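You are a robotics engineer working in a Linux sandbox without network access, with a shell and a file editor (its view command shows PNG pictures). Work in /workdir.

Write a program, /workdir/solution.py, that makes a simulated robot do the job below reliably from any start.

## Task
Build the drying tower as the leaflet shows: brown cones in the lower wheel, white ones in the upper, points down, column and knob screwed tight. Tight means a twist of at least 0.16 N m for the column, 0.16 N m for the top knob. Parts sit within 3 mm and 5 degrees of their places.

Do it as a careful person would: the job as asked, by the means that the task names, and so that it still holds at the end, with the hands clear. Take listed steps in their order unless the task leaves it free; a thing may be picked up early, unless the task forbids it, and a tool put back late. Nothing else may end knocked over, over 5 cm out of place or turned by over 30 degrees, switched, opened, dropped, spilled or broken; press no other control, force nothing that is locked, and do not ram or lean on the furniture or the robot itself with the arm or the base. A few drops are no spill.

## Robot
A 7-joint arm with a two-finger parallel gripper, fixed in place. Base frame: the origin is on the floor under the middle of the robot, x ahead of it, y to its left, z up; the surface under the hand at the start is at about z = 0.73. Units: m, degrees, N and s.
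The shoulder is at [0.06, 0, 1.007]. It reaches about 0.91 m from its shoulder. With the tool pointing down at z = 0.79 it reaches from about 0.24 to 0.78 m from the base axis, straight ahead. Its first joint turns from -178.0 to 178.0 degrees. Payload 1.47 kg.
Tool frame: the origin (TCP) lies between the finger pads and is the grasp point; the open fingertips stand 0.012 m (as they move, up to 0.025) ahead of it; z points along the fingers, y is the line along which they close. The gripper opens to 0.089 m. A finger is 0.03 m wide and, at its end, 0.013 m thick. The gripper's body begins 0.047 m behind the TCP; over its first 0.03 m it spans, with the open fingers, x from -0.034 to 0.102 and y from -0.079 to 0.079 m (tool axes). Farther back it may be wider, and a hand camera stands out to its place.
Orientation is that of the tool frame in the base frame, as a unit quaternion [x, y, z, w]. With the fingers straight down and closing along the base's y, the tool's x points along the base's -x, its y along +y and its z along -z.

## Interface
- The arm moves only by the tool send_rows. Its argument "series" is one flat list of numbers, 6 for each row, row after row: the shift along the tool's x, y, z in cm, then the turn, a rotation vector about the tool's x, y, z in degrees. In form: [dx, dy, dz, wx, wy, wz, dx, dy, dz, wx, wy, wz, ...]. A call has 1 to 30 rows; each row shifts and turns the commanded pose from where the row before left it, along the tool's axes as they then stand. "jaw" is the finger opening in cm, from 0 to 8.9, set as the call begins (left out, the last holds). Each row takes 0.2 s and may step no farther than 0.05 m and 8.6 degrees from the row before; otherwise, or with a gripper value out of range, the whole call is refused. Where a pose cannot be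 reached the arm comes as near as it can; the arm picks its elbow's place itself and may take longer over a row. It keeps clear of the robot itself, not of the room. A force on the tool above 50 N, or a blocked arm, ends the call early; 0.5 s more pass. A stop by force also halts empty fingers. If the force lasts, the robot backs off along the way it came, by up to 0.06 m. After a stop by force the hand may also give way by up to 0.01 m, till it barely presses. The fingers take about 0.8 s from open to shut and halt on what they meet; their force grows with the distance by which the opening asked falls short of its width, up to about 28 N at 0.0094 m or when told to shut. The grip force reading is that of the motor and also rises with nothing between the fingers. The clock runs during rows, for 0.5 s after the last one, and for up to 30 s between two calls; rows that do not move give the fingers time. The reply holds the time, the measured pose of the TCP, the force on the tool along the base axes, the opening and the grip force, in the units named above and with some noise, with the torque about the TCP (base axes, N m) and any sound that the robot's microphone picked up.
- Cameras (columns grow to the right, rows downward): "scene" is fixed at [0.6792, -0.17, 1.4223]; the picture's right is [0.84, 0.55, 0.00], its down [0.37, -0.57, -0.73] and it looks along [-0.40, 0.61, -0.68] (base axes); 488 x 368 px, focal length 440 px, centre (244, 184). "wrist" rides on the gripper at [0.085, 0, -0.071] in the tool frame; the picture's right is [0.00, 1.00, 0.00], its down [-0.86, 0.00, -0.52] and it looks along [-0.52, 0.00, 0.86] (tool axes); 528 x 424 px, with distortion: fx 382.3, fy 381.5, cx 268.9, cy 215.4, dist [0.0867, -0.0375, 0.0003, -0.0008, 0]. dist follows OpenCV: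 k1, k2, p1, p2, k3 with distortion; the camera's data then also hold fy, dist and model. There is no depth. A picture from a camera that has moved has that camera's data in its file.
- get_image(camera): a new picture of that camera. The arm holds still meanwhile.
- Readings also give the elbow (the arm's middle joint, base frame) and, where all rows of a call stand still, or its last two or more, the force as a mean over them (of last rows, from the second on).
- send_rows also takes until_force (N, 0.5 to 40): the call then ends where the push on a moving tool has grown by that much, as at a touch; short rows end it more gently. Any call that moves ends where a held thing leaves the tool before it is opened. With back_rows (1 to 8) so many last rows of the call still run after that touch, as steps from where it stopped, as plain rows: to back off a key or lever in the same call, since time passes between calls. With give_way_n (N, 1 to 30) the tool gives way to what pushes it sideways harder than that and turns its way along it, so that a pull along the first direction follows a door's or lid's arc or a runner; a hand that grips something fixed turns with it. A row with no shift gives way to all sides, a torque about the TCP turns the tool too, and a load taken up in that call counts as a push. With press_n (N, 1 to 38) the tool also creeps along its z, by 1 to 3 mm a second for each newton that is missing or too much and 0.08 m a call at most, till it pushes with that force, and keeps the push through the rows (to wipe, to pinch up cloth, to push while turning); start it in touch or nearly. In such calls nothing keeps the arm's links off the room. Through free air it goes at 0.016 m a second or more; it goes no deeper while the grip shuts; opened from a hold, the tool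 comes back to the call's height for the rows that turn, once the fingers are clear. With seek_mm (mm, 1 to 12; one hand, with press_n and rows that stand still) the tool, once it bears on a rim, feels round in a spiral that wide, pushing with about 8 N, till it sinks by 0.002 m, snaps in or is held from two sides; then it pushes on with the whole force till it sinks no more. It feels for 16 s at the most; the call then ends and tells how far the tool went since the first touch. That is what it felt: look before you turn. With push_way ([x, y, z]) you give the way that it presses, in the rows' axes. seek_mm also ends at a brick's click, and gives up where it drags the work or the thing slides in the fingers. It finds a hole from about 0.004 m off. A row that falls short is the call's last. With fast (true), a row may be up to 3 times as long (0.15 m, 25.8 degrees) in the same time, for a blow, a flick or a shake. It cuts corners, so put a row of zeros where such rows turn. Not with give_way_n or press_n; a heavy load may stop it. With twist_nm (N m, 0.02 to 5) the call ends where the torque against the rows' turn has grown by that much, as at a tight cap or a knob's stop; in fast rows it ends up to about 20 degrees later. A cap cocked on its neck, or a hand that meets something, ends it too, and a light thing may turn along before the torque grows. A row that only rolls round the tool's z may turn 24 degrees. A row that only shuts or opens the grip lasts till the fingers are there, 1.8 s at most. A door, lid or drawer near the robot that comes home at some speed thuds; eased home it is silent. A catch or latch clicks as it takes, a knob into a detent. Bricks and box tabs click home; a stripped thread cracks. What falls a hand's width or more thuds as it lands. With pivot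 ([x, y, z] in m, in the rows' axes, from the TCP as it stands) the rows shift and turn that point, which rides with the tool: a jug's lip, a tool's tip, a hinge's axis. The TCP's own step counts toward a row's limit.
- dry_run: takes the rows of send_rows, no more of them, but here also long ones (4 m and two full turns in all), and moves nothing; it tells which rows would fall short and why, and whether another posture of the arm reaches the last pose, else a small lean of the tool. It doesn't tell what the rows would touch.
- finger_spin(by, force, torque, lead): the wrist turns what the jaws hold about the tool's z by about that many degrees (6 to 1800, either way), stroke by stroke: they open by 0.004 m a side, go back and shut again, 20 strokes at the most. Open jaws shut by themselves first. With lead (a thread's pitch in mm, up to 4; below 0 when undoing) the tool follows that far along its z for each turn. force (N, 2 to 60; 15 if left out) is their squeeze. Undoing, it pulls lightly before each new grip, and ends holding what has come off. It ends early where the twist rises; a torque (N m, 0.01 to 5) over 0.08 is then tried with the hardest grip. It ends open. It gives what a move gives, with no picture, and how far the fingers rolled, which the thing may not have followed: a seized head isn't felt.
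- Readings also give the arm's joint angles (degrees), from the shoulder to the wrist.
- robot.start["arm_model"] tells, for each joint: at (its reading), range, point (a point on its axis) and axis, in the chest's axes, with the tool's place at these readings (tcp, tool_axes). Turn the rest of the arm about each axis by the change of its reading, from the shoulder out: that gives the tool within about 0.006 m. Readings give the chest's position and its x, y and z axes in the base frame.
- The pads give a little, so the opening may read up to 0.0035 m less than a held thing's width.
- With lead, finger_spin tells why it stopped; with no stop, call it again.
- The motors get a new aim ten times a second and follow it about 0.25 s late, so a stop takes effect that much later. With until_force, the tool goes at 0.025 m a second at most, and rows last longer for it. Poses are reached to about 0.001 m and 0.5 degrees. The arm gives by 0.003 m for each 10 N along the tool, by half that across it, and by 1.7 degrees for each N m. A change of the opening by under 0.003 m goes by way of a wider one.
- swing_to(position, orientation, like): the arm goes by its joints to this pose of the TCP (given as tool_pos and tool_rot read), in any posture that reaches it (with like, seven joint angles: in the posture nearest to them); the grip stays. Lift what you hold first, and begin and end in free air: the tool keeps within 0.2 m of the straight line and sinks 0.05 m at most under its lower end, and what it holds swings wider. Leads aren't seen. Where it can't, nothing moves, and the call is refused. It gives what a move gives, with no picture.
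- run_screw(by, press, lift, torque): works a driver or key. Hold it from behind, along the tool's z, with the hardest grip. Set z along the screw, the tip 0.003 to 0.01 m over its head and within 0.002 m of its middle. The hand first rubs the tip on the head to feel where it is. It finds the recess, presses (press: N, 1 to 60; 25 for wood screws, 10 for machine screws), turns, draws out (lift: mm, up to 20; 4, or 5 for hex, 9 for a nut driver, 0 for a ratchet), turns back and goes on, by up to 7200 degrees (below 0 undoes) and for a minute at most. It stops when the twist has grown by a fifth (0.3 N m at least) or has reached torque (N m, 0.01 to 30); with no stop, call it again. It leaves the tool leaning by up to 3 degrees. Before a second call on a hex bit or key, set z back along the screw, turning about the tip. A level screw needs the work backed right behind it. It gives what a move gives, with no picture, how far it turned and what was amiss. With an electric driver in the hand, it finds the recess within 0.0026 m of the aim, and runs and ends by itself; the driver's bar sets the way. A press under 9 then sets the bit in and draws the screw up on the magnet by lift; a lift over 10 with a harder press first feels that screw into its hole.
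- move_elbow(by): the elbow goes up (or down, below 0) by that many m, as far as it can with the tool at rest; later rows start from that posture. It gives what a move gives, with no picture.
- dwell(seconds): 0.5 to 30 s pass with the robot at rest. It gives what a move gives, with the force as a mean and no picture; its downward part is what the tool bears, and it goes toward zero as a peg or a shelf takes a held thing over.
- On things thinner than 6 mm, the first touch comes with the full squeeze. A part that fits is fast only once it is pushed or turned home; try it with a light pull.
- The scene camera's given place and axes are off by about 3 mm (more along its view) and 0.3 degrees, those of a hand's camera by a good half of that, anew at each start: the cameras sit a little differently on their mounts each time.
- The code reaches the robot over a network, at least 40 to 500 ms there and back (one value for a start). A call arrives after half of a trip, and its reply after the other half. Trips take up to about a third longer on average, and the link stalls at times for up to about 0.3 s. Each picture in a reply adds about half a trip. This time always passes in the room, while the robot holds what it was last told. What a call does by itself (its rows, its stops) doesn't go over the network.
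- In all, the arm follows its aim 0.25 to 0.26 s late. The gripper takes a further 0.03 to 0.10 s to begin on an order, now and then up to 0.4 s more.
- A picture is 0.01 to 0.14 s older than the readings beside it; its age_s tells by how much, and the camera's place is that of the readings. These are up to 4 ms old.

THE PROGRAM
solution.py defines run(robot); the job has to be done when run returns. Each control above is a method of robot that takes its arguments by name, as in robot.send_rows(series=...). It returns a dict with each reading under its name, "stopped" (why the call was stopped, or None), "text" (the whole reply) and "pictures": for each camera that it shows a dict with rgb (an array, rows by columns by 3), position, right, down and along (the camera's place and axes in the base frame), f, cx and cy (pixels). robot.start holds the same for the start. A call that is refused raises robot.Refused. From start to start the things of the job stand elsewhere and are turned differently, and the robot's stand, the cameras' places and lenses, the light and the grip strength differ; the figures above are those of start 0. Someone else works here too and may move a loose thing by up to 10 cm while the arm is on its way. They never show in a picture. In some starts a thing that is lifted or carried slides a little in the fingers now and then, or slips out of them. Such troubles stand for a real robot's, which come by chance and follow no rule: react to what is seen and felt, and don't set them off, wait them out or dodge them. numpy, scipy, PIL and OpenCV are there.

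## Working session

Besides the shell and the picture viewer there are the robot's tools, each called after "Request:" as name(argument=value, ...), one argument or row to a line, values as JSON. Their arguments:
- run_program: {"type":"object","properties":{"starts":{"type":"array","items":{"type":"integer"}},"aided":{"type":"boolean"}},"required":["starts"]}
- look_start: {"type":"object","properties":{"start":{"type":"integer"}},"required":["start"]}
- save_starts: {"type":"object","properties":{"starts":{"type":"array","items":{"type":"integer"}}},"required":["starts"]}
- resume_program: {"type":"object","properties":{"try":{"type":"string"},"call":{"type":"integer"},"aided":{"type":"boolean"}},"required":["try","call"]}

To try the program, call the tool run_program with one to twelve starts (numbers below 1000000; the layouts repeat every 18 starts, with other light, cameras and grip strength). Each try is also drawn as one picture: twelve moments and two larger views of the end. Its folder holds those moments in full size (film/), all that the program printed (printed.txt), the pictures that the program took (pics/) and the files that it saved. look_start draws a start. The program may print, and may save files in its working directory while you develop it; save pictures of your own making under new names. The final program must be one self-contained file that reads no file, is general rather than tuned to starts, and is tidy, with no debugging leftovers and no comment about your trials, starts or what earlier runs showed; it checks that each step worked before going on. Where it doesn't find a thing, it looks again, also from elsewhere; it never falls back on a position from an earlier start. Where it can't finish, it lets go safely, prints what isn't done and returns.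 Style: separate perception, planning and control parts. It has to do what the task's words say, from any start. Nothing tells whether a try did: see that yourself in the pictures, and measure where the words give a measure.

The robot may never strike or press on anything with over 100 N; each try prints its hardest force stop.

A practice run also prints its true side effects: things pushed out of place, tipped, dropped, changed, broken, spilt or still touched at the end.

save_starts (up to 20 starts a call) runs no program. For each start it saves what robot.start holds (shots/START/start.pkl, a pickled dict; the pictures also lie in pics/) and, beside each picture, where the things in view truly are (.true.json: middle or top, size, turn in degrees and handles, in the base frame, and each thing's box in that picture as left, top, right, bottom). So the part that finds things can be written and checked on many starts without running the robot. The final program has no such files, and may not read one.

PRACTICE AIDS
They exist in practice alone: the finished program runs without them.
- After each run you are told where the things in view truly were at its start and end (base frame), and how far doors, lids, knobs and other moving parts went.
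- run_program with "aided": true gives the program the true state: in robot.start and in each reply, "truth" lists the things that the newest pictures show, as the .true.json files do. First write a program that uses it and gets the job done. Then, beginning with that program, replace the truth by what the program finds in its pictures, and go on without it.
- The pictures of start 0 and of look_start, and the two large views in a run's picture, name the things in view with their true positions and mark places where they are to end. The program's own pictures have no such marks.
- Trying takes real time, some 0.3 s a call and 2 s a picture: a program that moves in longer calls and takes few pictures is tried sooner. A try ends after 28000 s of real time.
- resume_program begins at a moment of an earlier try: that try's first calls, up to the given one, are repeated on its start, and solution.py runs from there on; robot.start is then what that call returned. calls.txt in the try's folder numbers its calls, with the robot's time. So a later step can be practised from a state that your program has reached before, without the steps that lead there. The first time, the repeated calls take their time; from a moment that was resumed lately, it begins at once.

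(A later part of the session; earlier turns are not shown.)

```bash
cd /workdir; cat src/p5_arm.py src/p6_job.py
```

```text
# ======================================================================================
# Control
# ======================================================================================

class Setback(Exception):
    """A step did not work out, but the job may go on after a new look at the table."""


class Dropped(Setback):
    """The part has left the fingers."""


class Arm:
    """The robot's calls. Rows are relative, so the commanded pose is tracked here."""

    def __init__(self, robot):
        self.robot = robot
        self.mount = np.zeros(6)
        self.read(robot.start)
        self.commanded, self.exact = self.tool, False

    def read(self, reply):
        self.tool = Pose(np.array(reply["tool_pos"]), Rotation.from_quat(reply["tool_rot"]))
        self.opening, self.joints = reply["opening"], reply["joint angles"]
        self.stopped = reply.get("stopped")

    def call(self, control, ends_at=None, **arguments):
        """Makes a call that should leave the commanded pose at `ends_at`. Tells whether it ran to its end."""
        try:
            self.read(getattr(self.robot, control)(**arguments))
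        except self.robot.Refused as refusal:
            raise Setback(f"the robot refused a call: {refusal}") from refusal
        if self.stopped or ends_at is None:
            self.commanded, self.exact = self.tool, False
        else:
            self.commanded = ends_at
        if self.stopped and "left the tool" in self.stopped:
            raise Dropped("the part slipped out of the fingers")
        return not self.stopped

    @property
    def aim(self):
        return Aim.of(self.commanded)

    def send(self, poses, **options):
        """Sends the tool through the poses, a row for each. Tells whether it got to the end."""
        for first in range(0, len(poses), 30):
            way = [self.commanded, *poses[first:first + 30]]
            rows = [a.inverse() * b for a, b in zip(way, way[1:])]
            series = [float(x) for row in rows for x in (*row.position * 100, *row.rotation.as_rotvec(degrees=True))]
            if not self.call("send_rows", way[-1], series=series, **options):
                return False
        return True

    def move(self, *aims, **options):
        """Moves through free air by way of the aims, and eases into the last one."""
        way = [self.aim]
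        for aim in aims:
            way += way[-1].line_to(aim, 0.036, 8.0)
        way[-1:] = [way[-2].toward(way[-1], share) for share in (0.6, 0.85, 0.96, 1.0)]
        if not self.send([aim.pose for aim in way[1:]], **options):
            raise Setback(f"a move was stopped: {self.stopped}")
        if np.linalg.norm(self.tool.position - self.commanded.position) > 0.006:
            self.exact = False
            raise Setback("the arm fell short of its aim")

    def feel(self, offset, force, gentle=0.006):
        """Shifts the tool slowly, and slower still over the last stretch. Tells whether a touch stopped it."""
        start, length, way = self.commanded, np.linalg.norm(offset), unit(offset)
        brisk = max(length - gentle, 0.0)
        marks = [*np.linspace(0, brisk, int(np.ceil(brisk / 0.005)) + 1)[1:],
                 *np.linspace(brisk, length, int(np.ceil((length - brisk) / 0.0015)) + 1)[1:]]
        if self.send([start.shifted(way * mark) for mark in marks], until_force=force):
            return False
        self.commanded = start.shifted(way * ((self.tool.position - start.position) @ way))
        return True

    def seek(self, width):
        """Pushes down lightly and feels round for a hole or a stud. Tells whether it was found."""
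        down = self.commanded.rotation.inv().apply(-UP).tolist()
        self.call("send_rows", series=[0.0] * 48, press_n=6, push_way=down, seek_mm=width * 1000)
        return "it sank" in (self.stopped or "")

    def spin(self, angle, torque):
        """Turns what the fingers hold along the kit's thread. Tells whether the twist rose to the torque."""
        self.call("finger_spin", by=angle, force=15, torque=torque, lead=float(np.sign(angle)) * 1.25)
        return "torque" in (self.stopped or "")

    def swing(self, aim, like=None):
        """Goes by the joints to the aim, by default with the elbow up; the commanded pose is then exact."""
        like = like or [azimuth(aim.position), 10.0, 0.0, 100.0, 0.0, 80.0, -float(aim.roll)]
        pose = aim.pose
        if not self.call("swing_to", pose, position=pose.position.tolist(),
                         orientation=pose.rotation.as_quat().tolist(), like=like):
            raise Setback(f"a swing was stopped: {self.stopped}")
        self.exact = True

    def settle(self):
        """Brings a drifted elbow up, and makes the commanded pose exact after a call that left it in doubt."""
        aim = self.aim
        if abs(self.joints[2]) > 20:
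            self.call("move_elbow", by=0.3)
        if not self.exact:
            self.swing(aim, self.joints)

    def grip(self, opening):
        self.send([self.commanded], jaw=opening * 100)

    def wait(self, seconds):
        self.call("dwell", self.commanded, seconds=seconds)

    def look(self):
        picture = self.robot.get_image(camera="wrist")["pictures"]["wrist"]
        return View(picture, self.mount, self.tool, self.opening)


# ======================================================================================
# The job
# ======================================================================================

class Builder:
    """Mounts the parts in the leaflet's order, and checks each step before the next."""

    SURVEYS = [(0.52, (-14, 14, 42, -42)), (0.36, (-35, 0, 35)), (0.62, (0, 30, 60, -30, -60))]
    SURE = 0.3
    PATIENCE = 6

    def __init__(self, robot):
        self.arm, self.scene = Arm(robot), Scene()
        self.held, self.width, self.lost_at = None, 0.0, None
        camera = robot.start["pictures"]["scene"]
        eye, along = np.array(camera["position"]), np.array(camera["along"])
        self.middle = azimuth(eye + along * (TABLE - eye[2]) / along[2])

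    @property
    def planner(self):
        return Planner(self.scene.bodies, self.scene.surroundings)

    @property
    def carried(self):
        return Body(self.held.shape, self.arm.tool * self.held.pose)

    def travel(self, goal, opening=None):
        """Goes up, across and down to the goal. An empty hand takes this opening on the way."""
        up, across, down = self.planner.route(self.arm.aim, goal, max(opening or 0.0, self.arm.opening), self.held)
        if up[-1].position[2] > self.arm.commanded.position[2] + 0.0005:
            self.arm.move(*up)
        self.arm.settle()
        self.arm.move(*across, **({"jaw": opening * 100} if opening else {}))
        self.arm.settle()
        if np.linalg.norm(down[-1].position - self.arm.commanded.position) > 0.0005:
            self.arm.move(*down)

    def rise(self, height):
        here = self.arm.aim
        if here.position[2] < height:
            self.arm.move(*(aim.pulled_in() for aim in here.line_to(here.raised(height - here.position[2]), 0.035)))

    # ---- Finding things

    def survey(self, reach, turns, views):
        """Adds views from above, but keeps to where the table has been seen, for walls stand beyond it."""
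        self.rise(1.12)
        self.arm.grip(0.089)
        for turn in turns:
            if len(views) < 2 or table_reaches(views, self.middle + turn * 1.1):
                with contextlib.suppress(Refusal):
                    self.arm.swing(Aim(at_height(SHOULDER, 1.2) + reach * heading(self.middle + turn), 0.0, 31.0))
                    views.append(self.arm.look())
        if not views:
            raise Setback("the table cannot be looked at")

    def inspect(self, place):
        """Looks at a place from four sides. Returns the views."""
        tops = [body.point(body.shape.height)[2] for body in self.scene.bodies
                if level_distance(body.position, place) < 0.15]
        height = max([0.84, place[2] + 0.06, *tops]) + 0.05
        rolls, views = (-135.0, -45.0, 45.0, 135.0), []
        for roll in rolls[::1 if self.arm.aim.roll < 0 else -1]:
            aim = Aim(at_height(place, height), roll)
            aim = aim.shifted((0.6 * (height - place[2]) - 0.06) * heading(aim.side))
            self.travel(self.planner.in_the_clear(aim, 0.089), 0.089)
            views.append(self.arm.look())
        return views

    def calibrate(self, surveyed):
        """Measures the hand camera's mount and the foot's place, by looking at the foot from four sides."""
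        views = self.inspect(self.scene.tower.position + 0.04 * UP)
        foot, share = locate(views, self.scene.tower.disc)
        wheels = [(body, surveyed) for body in self.scene.loose if body.shape is WHEEL]
        mount = calibrate([(foot, views + surveyed), *wheels]) if share > self.SURE else None
        if mount is None:
            raise Setback("the foot is not where it was")
        self.arm.mount = mount
        for view in views + surveyed:
            view.remount(mount)
        self.scene.tower = Tower(locate(views, foot, extent=0.3)[0].position)
        self.scene.survey(surveyed, untouched=True)

    def look_for(self, shape, place):
        """Looks closely for a part near this place, however it lies. Tells whether it was found."""
        views = self.inspect(place)
        body, sure = find_fallen(views, self.scene.tint, shape, self.scene.bodies, place)
        if sure > 0.45 and level_distance(body.middle, place) > 0.05:
            body, sure = find_fallen(self.inspect(body.middle), self.scene.tint, shape, self.scene.bodies, body.middle)
        return sure > 0.45 and self.scene.add(body)

    def hunt(self, shape, views, tried):
        """Looks for a missing part where the views hint at it, and where it was lost."""
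        centres = [at_height(SHOULDER, TABLE) + 0.52 * heading(self.middle + turn) for turn in (-35, 0, 35)]
        places = hints(views, self.scene, shape, centres if tried or self.lost_at is None else [self.lost_at])
        places[1:1] = [] if self.lost_at is None else [at_height(self.lost_at, TABLE + 0.02)]
        for place in places:
            if all(level_distance(place, other) > 0.05 for other in tried):
                tried.append(place)
                if self.look_for(shape, place):
                    return True
        return False

    def take_stock(self):
        """Finds the tower and the loose parts, from more and more places while something is missing."""
        views, tried, untouched = [], collections.defaultdict(list), not self.arm.mount.any()
        for reach, turns in self.SURVEYS:
            self.survey(reach, turns, views)
            found = self.scene.survey(views, untouched)
            for shape in self.scene.missing if found and not untouched else []:
                if self.hunt(shape, views, tried[shape]):
                    self.scene.surroundings = Surroundings(self.scene.surroundings.table, self.scene.bodies)
            if found and not self.scene.missing:
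                break
        if not found:
            raise Setback("the tower's foot was not found")
        if untouched:
            self.calibrate(views)

    # ---- Handling a part

    def confirm(self, body, extent):
        """Looks at a loose part and corrects its pose."""
        seen, share = locate([self.arm.look()], body, besides(self.scene.bodies, body), extent)
        if share < self.SURE:
            raise Setback(f"the {body.shape.name} is not where it was")
        body.pose = seen.pose

    def close_on(self, body, grasp):
        """Goes down to the body, with the grasp following it as the looks correct its pose, and grips it."""
        aim, offset = grasp.aim, grasp.aim.position - body.middle
        self.confirm(body, 0.8)
        aim = aim.shifted(body.middle + offset - aim.position)
        self.arm.move(aim.backed(0.07))
        if self.arm.feel(aim.position - self.arm.commanded.position, 4):
            if np.linalg.norm(aim.position - self.arm.tool.position) > 0.004:
                raise Setback(f"the fingers met something on their way to the {body.shape.name}")
            self.arm.move(self.arm.aim.raised(0.0015))
        before = body.position
        self.confirm(body, 0.4)
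        if np.linalg.norm(body.position - before) > 0.003:
            self.arm.feel(body.position - before, 4)
        else:
            body.pose = body.pose.shifted((before - body.position) / 2)
        pose = self.arm.tool.inverse() * body.pose
        self.arm.grip(max(grasp.width - HANDLES[body.shape].squeeze, 0.0))
        if not -0.0025 < self.arm.opening - grasp.width < 0.0032:
            raise Setback(f"the fingers did not close on the {body.shape.name}")
        self.held, self.width = Body(body.shape, Pose(pose.position * [1, 0, 1], pose.rotation)), self.arm.opening

    def take(self, body, grasp):
        """Grips a body. If that fails, the hand backs out and the body counts as missing."""
        handle = HANDLES[body.shape]
        self.travel(grasp.aim.backed(handle.standoff).pulled_in(), handle.wide)
        start = self.arm.aim
        try:
            self.close_on(body, grasp)
        except Setback:
            self.arm.grip(handle.wide)
            self.arm.move(start)
            raise
        finally:
            self.lost_at = body.middle
            self.scene.remove(body)

    def pick(self, body, grasp):
        """Takes a body and lifts it free."""
        self.take(body, grasp)
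        if body.pose.lean < 4 and level_distance(body.position, self.scene.tower.position) > 0.07:
            self.arm.move(self.arm.aim.shifted(grasp.way_out))
        elif self.arm.feel(grasp.way_out, 7, gentle=0.0):
            self.arm.move(grasp.aim)
            self.release()
            raise Setback(f"the {body.shape.name} is caught")

    def check_hold(self):
        """Looks how the part sits in the fingers now. Returns the view."""
        view = self.arm.look()
        if self.arm.opening < self.width - 0.002:
            raise Dropped(f"the {self.held.shape.name} is gone from the fingers")
        held, share = held_pose(view, self.held, self.scene.bodies)
        if share > self.SURE:
            self.held = held
        return view

    def lower(self, seat, side, lean, force):
        """Lowers the held part onto the seat until it bears. Returns by how much it stands too high."""
        self.arm.move(placing(self.held, seat.pose, side, lean).raised(seat.entry + 0.005))
        self.arm.feel(-(seat.entry + 0.012) * UP, force, gentle=0.012)
        return self.carried.position[2] - seat.pose.position[2]

    def release(self):
        self.lost_at = self.carried.middle
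        handle, self.held = HANDLES[self.held.shape], None
        self.arm.grip(handle.wide)
        self.arm.move(self.arm.aim.backed(0.045).pulled_in())

    def set_down(self, seats):
        """Puts the held part down on one of the seats, as a loose part."""
        _, aim, seat = self.planner.best_placing(self.held, seats, self.arm.aim.roll)
        if aim is None:
            raise Setback(f"there is no place to put the {self.held.shape.name} down")
        lean = seat.pose.lean * np.sign(seat.pose.axis @ heading(aim.side))
        for _ in range(3):
            self.travel(aim.raised(seat.entry + 0.015))
            self.check_hold()
            if self.lower(seat, aim.side, lean, 2.5) < 0.008:
                break
            self.arm.move(aim.raised(seat.entry + 0.015))
        else:
            raise Setback(f"the {self.held.shape.name} cannot be put down")
        body = Body(self.held.shape, Pose(seat.pose.position, self.carried.pose.rotation))
        self.release()
        if seat.pose.lean < 4:
            self.scene.add(settled(body))
        elif not self.look_for(body.shape, body.middle):
            raise Setback(f"the {body.shape.name} has rolled away")

    def put_aside(self):
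        """Puts the held part down off the tower, standing if its hold allows that."""
        planner, near = self.planner, self.carried.middle
        seats = planner.stands(self.held.shape, self.scene.slots, near)
        if planner.best_placing(self.held, seats, self.arm.aim.roll)[1] is None:
            seats = planner.beds(self.held.shape, near)
        self.set_down(seats)

    def fetch(self, step):
        """Takes a part for this step in a grasp that can mount it, after moving parts about if need be."""
        for _ in range(10):
            plan = next_move(self.scene, self.planner, self.arm.aim.roll)
            if plan is None:
                break
            body, grasp, seats = plan
            if seats is None and step.torque and is_engaged(body, self.scene.tower):
                return self.take(body, grasp)
            self.pick(body, grasp)
            if seats is None:
                return None
            self.set_down(seats)
        known = any(body.shape is step.shape for body in self.scene.loose)
        raise Setback(f"the {step.shape.name} " + ("cannot be gripped where it is" if known else "was not found"))

    # ---- Mounting a part

    def check_tower(self, views):
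        """Corrects the tower's place and the turn of its top wheel, if the views show them well."""
        tower, share = follow_tower(views, self.scene.tower, self.scene.loose + [self.carried] * bool(self.held)
                                    if self.held else self.scene.loose)
        if share > 0.45:
            self.scene.tower = tower

    def insert(self, step, seat, side):
        """Lowers the held part into its hole or onto its stud. Tells whether it went in."""
        high = self.lower(seat, side, 0.0, 2.5 if step.shape in CONES else 4)
        for _ in range(0 if step.shape in CONES else 2):
            if step.rest + 0.001 < high < step.entry + 0.006:
                if self.arm.seek(0.005) and step.torque:
                    return True
                high = self.carried.position[2] - seat.pose.position[2]
        return -0.005 < high < step.rest + 0.0016

    def screw(self, step):
        """Turns the held part down its thread until it is tight, and lets go."""
        self.lost_at, self.held = self.carried.middle, None
        for _ in range(6):
            tight = self.arm.spin(1800, step.torque)
            stopped = self.arm.stopped
            self.arm.grip(HANDLES[step.shape].wide)
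            if stopped and "no room" not in stopped:
                break
            self.arm.settle()
            self.arm.move(Aim(self.arm.aim.position))
        self.arm.send([self.arm.commanded.shifted(0.01 * k * UP) for k in range(1, 8)])
        self.arm.swing(Aim(at_height(self.scene.tower.position, self.arm.tool.position[2])))
        if not tight:
            raise Setback(f"the {step.shape.name} did not come tight")

    def bring(self, step):
        """Brings the held part to the tower and into its hole or onto its stud. Returns the hole."""
        seats = tower_seats(self.scene)
        _, aim, seat = self.planner.best_placing(self.held, seats.values(), self.arm.aim.roll)
        if aim is None:
            raise Setback(f"the {step.shape.name} cannot reach its place")
        hole = next(hole for hole in seats if seats[hole] is seat)
        for _ in range(3):
            self.travel(aim.raised(step.entry + 0.015))
            self.check_tower([self.check_hold()])
            seat = tower_seat(self.scene.tower, hole)
            aim = min(placings(self.held, seat), key=lambda other: abs(wrap(other.side - aim.side)))
            if self.insert(step, seat, aim.side):
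                return hole
            self.arm.move(self.arm.aim.raised(seat.pose.position[2] + step.entry + 0.015 - self.carried.position[2]))
        raise Setback(f"the {step.shape.name} does not go into its place")

    def mount(self, step):
        """Fits the held part to the tower, and checks that it sits there."""
        hole = None if step.torque and is_engaged(self.carried, self.scene.tower) else self.bring(step)
        before = tower = self.scene.tower
        if step.shape is WHEEL:
            tower = tower.turned(tower.done > 0, self.carried.pose.yaw)
        if step.torque:
            self.screw(step)
        else:
            self.release()
        self.scene.tower = replace(tower, holes=(*tower.holes, hole))
        if not self.sits([self.arm.look()]) and not self.sits(self.inspect(self.scene.tower.bodies[-1].middle)):
            self.scene.tower = before
            raise Setback(f"the {step.shape.name} does not sit in its place")

    def sits(self, views):
        """Whether the views show the part mounted last in its place."""
        self.check_tower(views)
        return in_place(views, self.scene.tint, self.scene.tower.bodies[-1], self.scene.bodies)

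    def final_check(self):
        """Looks at the finished tower from four sides."""
        views = self.inspect(self.scene.tower.disc.middle)
        self.check_tower(views)
        for body in self.scene.tower.top:
            if not in_place(views, self.scene.tint, body, self.scene.bodies):
                self.lost_at = body.middle
                self.scene.remove(body)
                raise Setback(f"a {body.shape.name} is out of its place")

    # ---- The whole job

    def recover(self):
        """Frees the hand and finds everything anew."""
        if self.held:
            self.put_aside()
        self.take_stock()

    def build(self):
        """Works through the leaflet. Returns the last setback if the job had to be given up."""
        setbacks, setback, unsure = collections.Counter(), None, True
        while max(setbacks.values(), default=0) < self.PATIENCE:
            try:
                if unsure:
                    self.recover()
                unsure = False
                if self.scene.tower.done == len(STEPS):
                    return self.final_check()
                step = STEPS[self.scene.tower.done]
                self.fetch(step)
                self.mount(step)
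            except Setback as error:
                if isinstance(error, Dropped):
                    self.lost_at, self.held = self.arm.tool.position, None
                setback, unsure = error, True
                setbacks[self.scene.tower and self.scene.tower.done] += 1
        return setback

    def withdraw(self):
        """Lets go of what is still held, as low as possible, and takes the hand clear."""
        with contextlib.suppress(Setback):
            if self.held:
                self.put_aside()
        with contextlib.suppress(Setback):
            if self.held:
                self.arm.feel((TABLE - self.arm.tool.position[2]) * UP, 3)
                self.release()
        with contextlib.suppress(Setback):
            self.rise(1.05)


def run(robot):
    builder = Builder(robot)
    setback = builder.build()
    builder.withdraw()
    if setback:
        left = STEPS[builder.scene.tower.done if builder.scene.tower else 0:]
        print(f"Not finished, because {setback}. Not mounted: {', '.join(s.shape.name for s in left) or 'nothing'}.")
    else:
        print("The drying tower is built.")
```

```bash
cd /workdir; cat dev/debug.py dev/drops.py dev/spy.py; cat tmp/t1.py tmp/t0.py tmp/falls.py; ls runs | tail -30; ls tmp; ls runs/019_start2 | head -30
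```

```text
# ---- development harness ----
import pickle, time, traceback, sys
np.set_printoptions(precision=1, suppress=True, linewidth=200)
LOGF = open('dev.log', 'w')
def log(*a):
    print(*a, file=LOGF); LOGF.flush()
def pk(p): return None if p is None else (p.position.tolist(), p.rotation.as_quat().tolist())
def bk(b): return None if b is None else (b.shape.name, pk(b.pose))
class Spy:
    def __init__(s, robot):
        s.r = robot; s.start = robot.start; s.Refused = robot.Refused; s.truth = robot.start.get('truth'); s.n = 0; s.t = 0; s.last = robot.start
    def __getattr__(s, name):
        def f(**k):
            s.n += 1
            r = getattr(s.r, name)(**k)
            if r.get('truth'): s.truth = r['truth']
            if 'time_s' in r: s.t = r['time_s']; s.last = r
            if name not in ('get_image', 'dry_run') and ((r.get('stopped') and 'changed by as much' not in r['stopped']) or 'heard' in r['text'] or name == 'finger_spin' or 'press_n' in k):
                extra = [l for l in r['text'].split('\n')[11:] if not l.startswith(('joints allow', 'chest'))]
                log(f'    #{s.n} {name} p={r["tool_pos"]} F={r["force"]} o={r["opening"]}', str(extra)[:(130 if 'seek_mm' not in k else 190)])
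            return r
        return f
NAMES = {'foot': 'tower foot', 'wheel': 'cone wheel', 'knob': 'top knob'}
def truth_err(body):
    T = [t for t in (SPY.truth or []) if t['name'] == NAMES.get(body.shape.name, body.shape.name)]
    if not T: return ''
    c = body.point(body.shape.height / 2); t = min(T, key=lambda t: np.linalg.norm(np.array(t['centre']) - c))
    s = f"err {(c - t['centre']) * 1e3} lean {body.pose.lean:.1f}/{t['tilt']}"
    if body.shape is WHEEL: s += f" yaw {wrap(body.pose.yaw - t['yaw'], 72):.1f}"
    return s
def wrap_fn(name, after):
    f = globals()[name]
    def g(*a, **k):
        r = f(*a, **k); after(r, *a); return r
    globals()[name] = g
LOOKS = []
def run(robot):
    global SPY
    SPY = Spy(robot); B = Builder(SPY); quiet = [0]
    look = Arm.look
    def look2(s):
        v = look(s)
        T = B.scene.tower
        LOOKS.append(dict(n=SPY.n, tag=[f.name for f in traceback.extract_stack()[:-1] if f.name in Builder.__dict__][-3:], tool=pk(s.tool), opening=s.opening, mount=s.mount.tolist(), truth=SPY.truth,
                          held=bk(B.held), loose=[bk(b) for b in B.scene.loose], tower=T and (T.position.tolist(), T.holes, T.yaws), tint=B.scene.tint))
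        pickle.dump(LOOKS, open('looks.pkl', 'wb'))
        return v
    Arm.look = look2
    def traced(name):
        f = getattr(Builder, name)
        def g(s, *a, **k):
            d = ' '.join(x.shape.name if hasattr(x, 'shape') and hasattr(x.shape, 'name') else f'r={reach_of(x.position):.3f} roll={x.roll:.0f} pitch={x.pitch:.0f}' if isinstance(x, Aim) else '' for x in a)
            log(f'#{SPY.n} t={SPY.t} cpu={time.process_time():.0f} {name} {d} J={np.round(s.arm.joints).astype(int).tolist()}')
            return f(s, *a, **k)
        setattr(Builder, name, g)
    for n in ('survey', 'calibrate', 'pick', 'mount', 'set_down', 'screw', 'verify', 'inspect', 'recover'):
        if hasattr(Builder, n): traced(n)
    sv = Scene.survey
    def sv2(s, views):
        quiet[0] += 1; r = sv(s, views); quiet[0] -= 1
        log('  surveyed', r, len(views), ' '.join(f'{b.shape.name[:5]}({reach_of(b.position):.2f}@{azimuth(b.position):.0f}' + (f' lean {b.pose.lean:.0f})' if b.pose.lean > 1 else ')') for b in s.bodies if b.shape not in CONE_COLOURS or b.pose.lean > 1), 'n=%d' % len(s.bodies)); return r
    Scene.survey = sv2
    wrap_fn('locate', lambda r, views, body, *a: quiet[0] or log(f'  locate {body.shape.name} share {r[1]:.2f} moved {(r[0].position - body.position) * 1e3} {wrap(r[0].pose.yaw - body.pose.yaw, 72):.1f}', truth_err(r[0])))
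    wrap_fn('held_pose', lambda r, view, held, *a: log(f'  held {held.shape.name} share {r[1]:.2f} at {r[0].position * 1e3} moved {(r[0].position - held.position) * 1e3} turn {(r[0].pose.rotation * held.pose.rotation.inv()).as_rotvec(degrees=True)} o={SPY.last["opening"]}', truth_err(Body(held.shape, view.tool * r[0].pose))))
    wrap_fn('seated_pose', lambda r, views, body, *a: log(f'  seated {body.shape.name} share {r[1]:.2f} dz {(r[0].position - body.position)[2] * 1e3:.1f} lean {r[0].pose.lean:.1f}', truth_err(body)))
    wrap_fn('follow_tower', lambda r, views, t, *a: quiet[0] or log(f'  tower share {r[1]:.2f} moved {(r[0].position - t.position) * 1e3} {np.subtract(r[0].yaws, t.yaws)}', truth_err(r[0].disc)))
    low = Builder.lower
    def low2(s, *a, **k):
        r = low(s, *a, **k); log(f'  lowered high={r * 1e3:.1f} off {(s.arm.tool.position - s.arm.commanded.position) * 1e3}'); return r
    Builder.lower = low2
    init = Setback.__init__
    def init2(s, *a): log(f'#{SPY.n} !!! SETBACK', *a); init(s, *a)
    Setback.__init__ = init2
    if 'sabotage' in globals(): sabotage(B)
    try: B.build()
    except Exception:
        log(traceback.format_exc()); print('CRASH', traceback.format_exc()[-300:])
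    log(f'END #{SPY.n} t={SPY.t} done={B.scene.tower and B.scene.tower.done} cpu={time.process_time():.0f}')

def sabotage(B):
    import random
    rng = random.Random(int(abs(B.middle) * 1000) + int(SPY.start['pictures']['wrist']['rgb'].sum()) % 1000)
    kind = rng.random()
    def carry_and_drop(step):
        seats = B.seats(); _, aim, seat = B.planner.best_placing(B.held, seats.values(), B.arm.aim.roll)
        legs = B.planner.route(B.arm.aim, aim.raised(step.entry + 0.015), B.arm.opening, B.held)
        way = [B.arm.aim] + [a for leg in legs for a in leg]
        way = [b for a, c in zip(way, way[1:]) for b in a.line_to(c, 0.036, 8.0) if np.linalg.norm(c.position - a.position) > 1e-4]
        k = rng.randrange(0, len(way)); log(f'  DROP {step.shape.name} at row {k}/{len(way)}')
        B.arm.send([a.pose for a in way[:k]] or [B.arm.commanded])
        at = (B.arm.tool * B.held.pose).apply(B.held.shape.height / 2 * UP)
        B.arm.send([a.pose for a in (way[k:k + 1] + way[k:k + 1])], jaw=HANDLES[step.shape].wide * 100)
        B.held = None; B.arm.wait(2.0)
        return at
    def record(step, at, fallen):
        keep = Scene.survey; Scene.survey = lambda s, v: True
        T = []; lk = Arm.look
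        def look3(s):
            v = lk(s); T.extend(SPY.truth); return v
        Arm.look = look3
        B.survey(); Scene.survey = keep; Arm.look = lk
        T = [t for t in T if t['name'] == NAMES.get(step.shape.name, step.shape.name)]
        known = [b.point(b.shape.height / 2) for b in B.scene.bodies if b.shape is step.shape] + fallen
        T = [t for t in T if all(np.linalg.norm(np.array(t['centre']) - k) > 0.01 for k in known)]
        if not T: log('  LOST'); return
        t = min(T, key=lambda t: level_distance(t['centre'], at)); c = np.array(t['centre']); fallen.append(c)
        log(f'  LANDED {step.shape.name} from z={at[2] - TABLE:.3f} moved {level_distance(c, at):.3f} z={c[2] - TABLE:.3f} tilt={t["tilt"]} tower {level_distance(c, B.scene.tower.position):.3f}', t['centre'])
        B.inspect(c + [rng.uniform(-.01, .01), rng.uniform(-.01, .01), 0])
        LOOKS[-1]['target'] = t; pickle.dump(LOOKS, open('looks.pkl', 'wb'))
    def build():
        B.calibrate(B.survey()); fallen = []; count = {}
        stop_at = COLUMN if kind < 0.35 else None
        while B.scene.tower.done < len(STEPS):
            n = B.scene.tower.done; step = STEPS[n]; count[step.shape] = c = count.get(step.shape, 0) + 1
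            drop = (step.shape is stop_at) or (step.shape is BROWN and c in (2, 5)) or (step.shape is WHITE and c in (1, 4)) or step.shape is KNOB
            try:
                B.fetch(step)
                if drop: at = carry_and_drop(step)
                else: B.mount(step); continue
            except Dropped:
                log('  REAL DROP'); at = B.arm.tool.position; B.held = None
            except Setback:
                if B.held: B.arm.grip(0.05); B.held = None
                at = B.arm.tool.position
            record(step, at, fallen)
            if step.shape is WHEEL: return
            del STEPS[n]
            if step.shape is COLUMN:
                del STEPS[n + 5:]; WHEEL_STEPS[1] = 99
            elif step.shape is BROWN: WHEEL_STEPS[1] -= 1
    B.build = build

np.set_printoptions(precision=2,suppress=True,linewidth=200)
STD=('time_s','tool_pos','tool_rot','force','moment','opening','grip_force','joint angles','elbow','chest position','chest axes','mean force')
class Sp:
    def __init__(s,robot): s.robot=robot; s.start=robot.start; s.Refused=robot.Refused; s.f=open('dev.log','w')
    def __getattr__(s,n):
        def f(**k):
            r=getattr(s.robot,n)(**k); s.r=r
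            if 'tool_pos' in r: print(n,r['time_s'],r['tool_pos'],r['opening'],np.round(r['joint angles']).astype(int).tolist(),[l for l in r['text'].split('\n') if l.split(':')[0] not in STD],file=s.f,flush=True)
            return r
        return f
import sys,time; sys.path.insert(0,'/workdir/tmp')
from data import *
from PIL import Image
for p in ('p1_kit','p2_see','p3_map','p4_plan'): exec(open(f'/workdir/src/{p}.py').read())
np.set_printoptions(precision=1,suppress=True,linewidth=200)
CAM=Pose(np.array([.085,0,-.071]),Rotation.from_matrix(np.column_stack([[0,1,0],[-.8566,0,-.516],[-.516,0,.8566]])))
def view(f,o):
    c=load(f); v=View(c); return View(c,tool=v.given*CAM.inverse(),opening=o)
def draw(v,bodies,others=(),size=60,s=4,centre=None):
    b=bodies[0]; u=v.project(b.point(b.shape.height/2)) if centre is None else np.array(centre); x0,y0=np.round(u).astype(int)-size
    M=np.float32([[s,0,-x0*s+(s-1)/2],[0,s,-y0*s+(s-1)/2]])
    im=cv2.warpAffine((255*(v.image/255)**.7).astype(np.uint8),M,(2*size*s,2*size*s),flags=cv2.INTER_CUBIC)
    for b in bodies:
        o=Outline(v,b,others,2)
        if len(o.local)==0: continue
        off,w=o.peaks()
        for p,d,k in zip(o.pixels,off,w):
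            q=((p-[x0,y0])*s+(s-1)/2).round().astype(int); cv2.circle(im,tuple(map(int,q)),1,(0,255,0) if abs(d)<1 and k>.5 else (255,0,0),-1)
    return im
def sheet(ims,cols,out='/workdir/tmp/m.png'):
    h=max(i.shape[0] for i in ims); w=max(i.shape[1] for i in ims)
    W=np.zeros((h*((len(ims)+cols-1)//cols),w*cols,3),np.uint8)
    for k,i in enumerate(ims): W[k//cols*h:k//cols*h+i.shape[0],k%cols*w:k%cols*w+i.shape[1]]=i
    Image.fromarray(W).save(out)
S13=[18,19,21,23,25,27,28,31,32,33,34,35]
def run13(s,mount=np.zeros(6)):
    j=json.load(open(f'/workdir/runs/013_start{s}/log.json')); fs=sorted(glob.glob(f'/workdir/runs/013_start{s}/pics/*_wrist.png'))[1:]
    V={}
    for f,l in zip(fs,j['log']): V.setdefault(l['tag'],[]).append(View(load(f[:-4]),mount,Pose(np.array(l['pos']),Rotation.from_quat(l['rot'])),l['opening']))
    return V,j['K']
def tb(t,sh,z=.73): return Body(sh,Pose(at_height(t['centre'],z),about_z(t['yaw'])))
exec(open('/workdir/tmp/t1.py').read())
import pickle
SH={s.name:s for s in(FOOT,WHEEL,COLUMN,KNOB,BROWN,WHITE,BLOCK)}
def up(p): return p and Pose(np.array(p[0]),Rotation.from_quat(p[1]))
def ub(b): return b and Body(SH[b[0]],up(b[1]))
class Look:
    def __init__(s,l,f):
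        s.__dict__.update(l); s.f=f; s.tool=up(l['tool']); s.held=ub(l['held']); s.loose=[ub(b) for b in l['loose']]
        s.tower=l['tower'] and Tower(np.array(l['tower'][0]),l['tower'][1],l['tower'][2])
    def view(s): return View(load(s.f[:-4]),np.array(s.mount),s.tool,s.opening)
    @property
    def bodies(s): return (s.tower.bodies if s.tower else [])+s.loose
def looks(run):
    L=pickle.load(open(f'/workdir/runs/{run}/looks.pkl','rb')); fs=sorted(glob.glob(f'/workdir/runs/{run}/pics/*_wrist.png'),key=lambda f:int(f.split('/')[-1].split('_')[0]))[1:]
    assert len(L)==len(fs),(len(L),len(fs))
    return [Look(l,f) for l,f in zip(L,fs)]
exec(open('/workdir/tmp/t0.py').read())
NM={'top knob':KNOB,'cone wheel':WHEEL,'column':COLUMN,'brown cone':BROWN,'white cone':WHITE}
def falls(runs):
    for r in runs:
        L=looks(r)
        for i,l in enumerate(L):
            if hasattr(l,'target'):
                j=i-4
                while L[j].tag[-1]=='survey': j-=1
                yield (r,l.n),l.target,L[i-3:i+1],L[j+1:i-3]
R19=['019_start%d'%s for s in (2,3,8,9)]
def crop(v,c,size=70,s=1.5):
    u=np.round(v.project(np.array(c))).astype(int)-size
    M=np.float32([[s,0,-u[0]*s],[0,s,-u[1]*s]]); return cv2.warpAffine((255*(v.image/255)**.7).astype(np.uint8),M,(int(2*size*s),)*2,flags=cv2.INTER_CUBIC)
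012_start9
013_start18
013_start19
013_start21
013_start23
013_start25
013_start27
013_start28
013_start31
013_start32
013_start33
013_start34
013_start35
014_start0
015_start0
016_start0
016_start1
016_start14
016_start16
016_start4
016_start6
017_start0
018_start16
019_start2
019_start3
019_start5
019_start7
019_start8
019_start9
020_start5
a.py
data.py
falls.py
geo.py
gt19.pkl
hand.py
l0.png
l1.png
lay.py
m.png
m0.png
m1.png
mont.py
mounts.pkl
p3_try.py
s0.png
scenes0.png
scenes1.png
sets.py
t0.py
t1.py
t2.py
t20.py
t21.py
t22.py
t23.py
t24.py
t25.py
t26.py
t27.py
t3.py
t4.py
t5.py
t6.py
t7.py
t8.py
t9.py
calls.txt
dev.log
film
film.png
looks.pkl
pics
printed.txt
solution.py
```

```bash
cd /workdir; ls runs/016_start0 runs/016_start0/film | head -40; cat runs/016_start0/printed.txt | head; head -60 runs/016_start0/dev.log; cat tmp/sets.py
```

```text
runs/016_start0:
calls.txt
dev.log
film
film.png
looks.pkl
pics
printed.txt
solution.py

runs/016_start0/film:
00_0s.png
01_27s.png
02_59s.png
03_79s.png
04_96s.png
05_218s.png
06_258s.png
07_323s.png
08_382s.png
09_448s.png
10_647s.png
11_748s.png
#0 t=0 cpu=1 survey  J=[70, -27, -1, 139, 0, 67, -111]
  surveyed True 4 foot(0.40@61) carry(0.52@31) wheel(0.64@56) wheel(0.66@75) knob(0.56@80) colum(0.64@93) n=16
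#10 t=12.0 cpu=8 calibrate  J=[106, -13, 4, 105, 1, 58, -1]
  locate foot share 0.50 moved [ 1.1 -0.6  0. ] 0.0 err [0.1 0.6 0.2] lean 0.0/0
  locate foot share 0.74 moved [ 0. -0.  0.] 0.0 err [0.1 0.5 0.2] lean 0.0/0
  surveyed True 4 foot(0.40@61) carry(0.52@31) wheel(0.64@56) wheel(0.66@75) knob(0.56@79) colum(0.64@93) n=16
#19 t=42.2 cpu=17 pick wheel r=0.657 roll=0 pitch=0 J=[87, -11, -24, 140, -6, 51, -129]
  locate wheel share 0.85 moved [ 0.1 -1.1  0. ] 0.0 err [-0.  -0.6  0. ] lean 0.0/0 yaw -0.2
  locate wheel share 0.62 moved [ 0.  -0.2  0. ] -2.9 err [-0.  -0.8  0. ] lean 0.0/0 yaw -3.2
#27 t=68.3 cpu=18 mount wheel J=[91, 49, -24, 75, 21, 61, -11]
  held wheel share 0.62 at [-0.3 -0.  52.1] moved [ 0.2 -0.  -1.2] turn [-0.   0.1 -0.2] o=0.0304 err [0.4 0.  0.1] lean 0.3/0 yaw -2.5
  tower share 0.80 moved [0. 0. 0.] [0. 0.] err [0.1 0.5 0.2] lean 0.0/0
  lowered high=1.0 off [-0.8 -0.4  0. ]
#34 t=81.4 cpu=18 verify  J=[106, -3, -45, 141, -2, 42, 25]
  tower share 0.61 moved [0. 0. 0.] [0.5 0. ] err [1.1 0.5 0. ] lean 0.0/0 yaw -2.5
  seated wheel share 0.55 dz 0.7 lean 1.1 err [1.1 0.5 0. ] lean 0.0/0 yaw -2.5
#35 t=81.4 cpu=18 pick column r=0.636 roll=-15 pitch=0 J=[106, -3, -45, 141, -2, 42, 25]
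  locate column share 0.61 moved [-0.3 -0.3  0. ] 0.0 err [-0.4  0.8  0.2] lean 0.0/0
  locate column share 0.48 moved [ 0.1 -0.9  0. ] 0.0 err [-0.3 -0.1  0.2] lean 0.0/0
#44 t=97.2 cpu=19 mount column J=[108, 42, -21, 82, 16, 59, 6]
  held column share 0.46 at [-0.5 -0.  72.2] moved [-0.  -0.  -0.1] turn [-0. -0. -0.] o=0.0247 err [ 0.4 -0.2  0. ] lean 0.1/0
  tower share 0.81 moved [0. 0. 0.] [2.5 0. ] err [1.1 0.5 0. ] lean 0.0/0 yaw -0.0
  lowered high=5.1 off [-0.1 -0.6  0. ]
    #50 send_rows p=[0.2543, 0.3504, 0.8672] F=[0.4, 0.9, 0.7] o=0.0247 ['the tool went since the first touch: [-0.0001, -0.0002, -0.0001]', 'stopped in row 8: it sank and bears again, or is held from two sides; the commanded pose is now the measured one']
#50 t=113.0 cpu=19 screw column  J=[100, -6, -39, 140, -5, 45, 3]
    #51 finger_spin p=[0.2542, 0.3499, 0.8642] F=[-0.1, -0.6, 0.1] o=0.0379 ['fingers rolled: 1050.0', 'strokes: 7']
    #52 finger_spin p=[0.2537, 0.3505, 0.862] F=[0.2, -0.4, 0.2] o=0.0379 ['fingers rolled: 398.0', 'strokes: 5', 'stopped: the twist at the wrist rose to the torque asked for']
#54 t=222.0 cpu=19 verify  J=[58, -11, 3, 134, 1, 56, -1]
  tower share 0.82 moved [0. 0. 0.] [0.3 0. ] err [1.1 0.5 0. ] lean 0.0/0 yaw 0.3
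  seated column share 0.70 dz 1.3 lean 0.3 err [ 0.1  0.5 -0.7] lean 0.0/0
#55 t=222.0 cpu=21 pick brown cone r=0.525 roll=0 pitch=0 J=[58, -11, 3, 134, 1, 56, -1]
  locate brown cone share 0.78 moved [0.2 0.6 0. ] 0.0 err [0.5 0.6 0. ] lean 0.0/0
  locate brown cone share 0.90 moved [-1.1 -0.3  0. ] 0.0 err [-0.6  0.2  0. ] lean 0.0/0
#64 t=238.4 cpu=21 mount brown cone J=[40, 18, -19, 113, 8, 50, -6]
  held brown cone share 0.84 at [-0.9  0.  90.3] moved [0.2 0.  0.1] turn [-0.   0.1 -0. ] o=0.0113 err [-0.2 -0.1  0.5] lean 0.4/0
  tower share 0.85 moved [0. 0. 0.] [-0.  0.] err [1.1 0.5 0. ] lean 0.0/0 yaw 0.3
  lowered high=-0.0 off [ 0.7 -0.4  0. ]
#72 t=253.4 cpu=23 verify  J=[58, 2, 3, 129, 0, 50, 0]
  tower share 0.84 moved [0. 0. 0.] [-1.1  0. ] err [1.1 0.5 0. ] lean 0.0/0 yaw -0.9
  seated brown cone share 0.97 dz 2.2 lean 0.3 err [0.9 1.5 0. ] lean 0.0/0
#73 t=253.4 cpu=25 pick brown cone r=0.509 roll=0 pitch=0 J=[58, 2, 3, 129, 0, 50, 0]
  locate brown cone share 0.75 moved [-0.2  0.7  0. ] 0.0 err [0.3 0.4 0. ] lean 0.0/0
  locate brown cone share 0.93 moved [-0.8 -0.5  0. ] 0.0 err [-0.6 -0.1  0. ] lean 0.0/0
#82 t=269.5 cpu=25 mount brown cone J=[37, 15, -11, 117, 4, 49, -3]
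  held brown cone share 0.92 at [ 0.4 -0.  89.6] moved [ 0.2 -0.  -0.4] turn [-0.   0.1 -0. ] o=0.0116 err [-0.1  0.4 -0. ] lean 0.2/0
  tower share 0.77 moved [0. 0. 0.] [0.5 0. ] err [1.1 0.5 0. ] lean 0.0/0 yaw -0.4
  lowered high=0.6 off [0.9 0.8 0. ]
#90 t=285.1 cpu=27 verify  J=[49, -3, 6, 135, 1, 49, 59]
  tower share 0.78 moved [0. 0. 0.] [1.9 0. ] err [0.1 0.5 0. ] lean 0.0/0 yaw 0.5
  seated brown cone share 0.85 dz 0.5 lean 0.6 err [-0.2  1.3  0. ] lean 0.0/0
#91 t=285.1 cpu=29 pick brown cone r=0.495 roll=0 pitch=0 J=[49, -3, 6, 135, 1, 49, 59]
  locate brown cone share 0.78 moved [0.1 0.3 0. ] 0.0 err [-0.3 -0.1  0. ] lean 0.0/0
  locate brown cone share 0.88 moved [-0.7 -0.1  0. ] 0.0 err [-1.  -0.2  0. ] lean 0.0/0
#100 t=301.5 cpu=29 mount brown cone J=[35, 13, -5, 120, 1, 47, -1]
  held brown cone share 0.91 at [ 0.6  0.  89.2] moved [ 0.2  0.  -0.3] turn [-0.   0.1  0. ] o=0.0112 err [-0.2 -0.   0.5] lean 0.2/0
  tower share 0.79 moved [0. 0. 0.] [-0.7  0. ] err [0.1 0.5 0. ] lean 0.0/0 yaw -0.2
  lowered high=0.2 off [-1.2 -0.1  0. ]
#108 t=318.4 cpu=31 verify  J=[53, -4, 14, 136, 1, 49, -71]
  tower share 0.87 moved [0. 0. 0.] [0. 0.] err [1.1 0.5 0. ] lean 0.0/0 yaw -0.2
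  seated brown cone share 0.92 dz 0.0 lean 0.6 err [1.6 0.  0. ] lean 0.0/0
exec(open('/workdir/tmp/t0.py').read())
mounts=pickle.load(open('/workdir/tmp/mounts.pkl','rb'))
def sets():
    for s in S13:
        V,K=run13(s,mounts[s]); yield s,V['survey'],K
    for s in (0,1,4,6,14,16):
        L=looks(f'016_start{s}'); K={}
        for l in L[:4]:
            for t in l.truth:
                T=K.setdefault(t['name'],[])
                if all(level_distance(t['centre'],x['centre'])>.015 for x in T): T.append(t)
            l.view.remount(np.array(L[9].mount))
        yield s,[l.view for l in L[:4]],K
```

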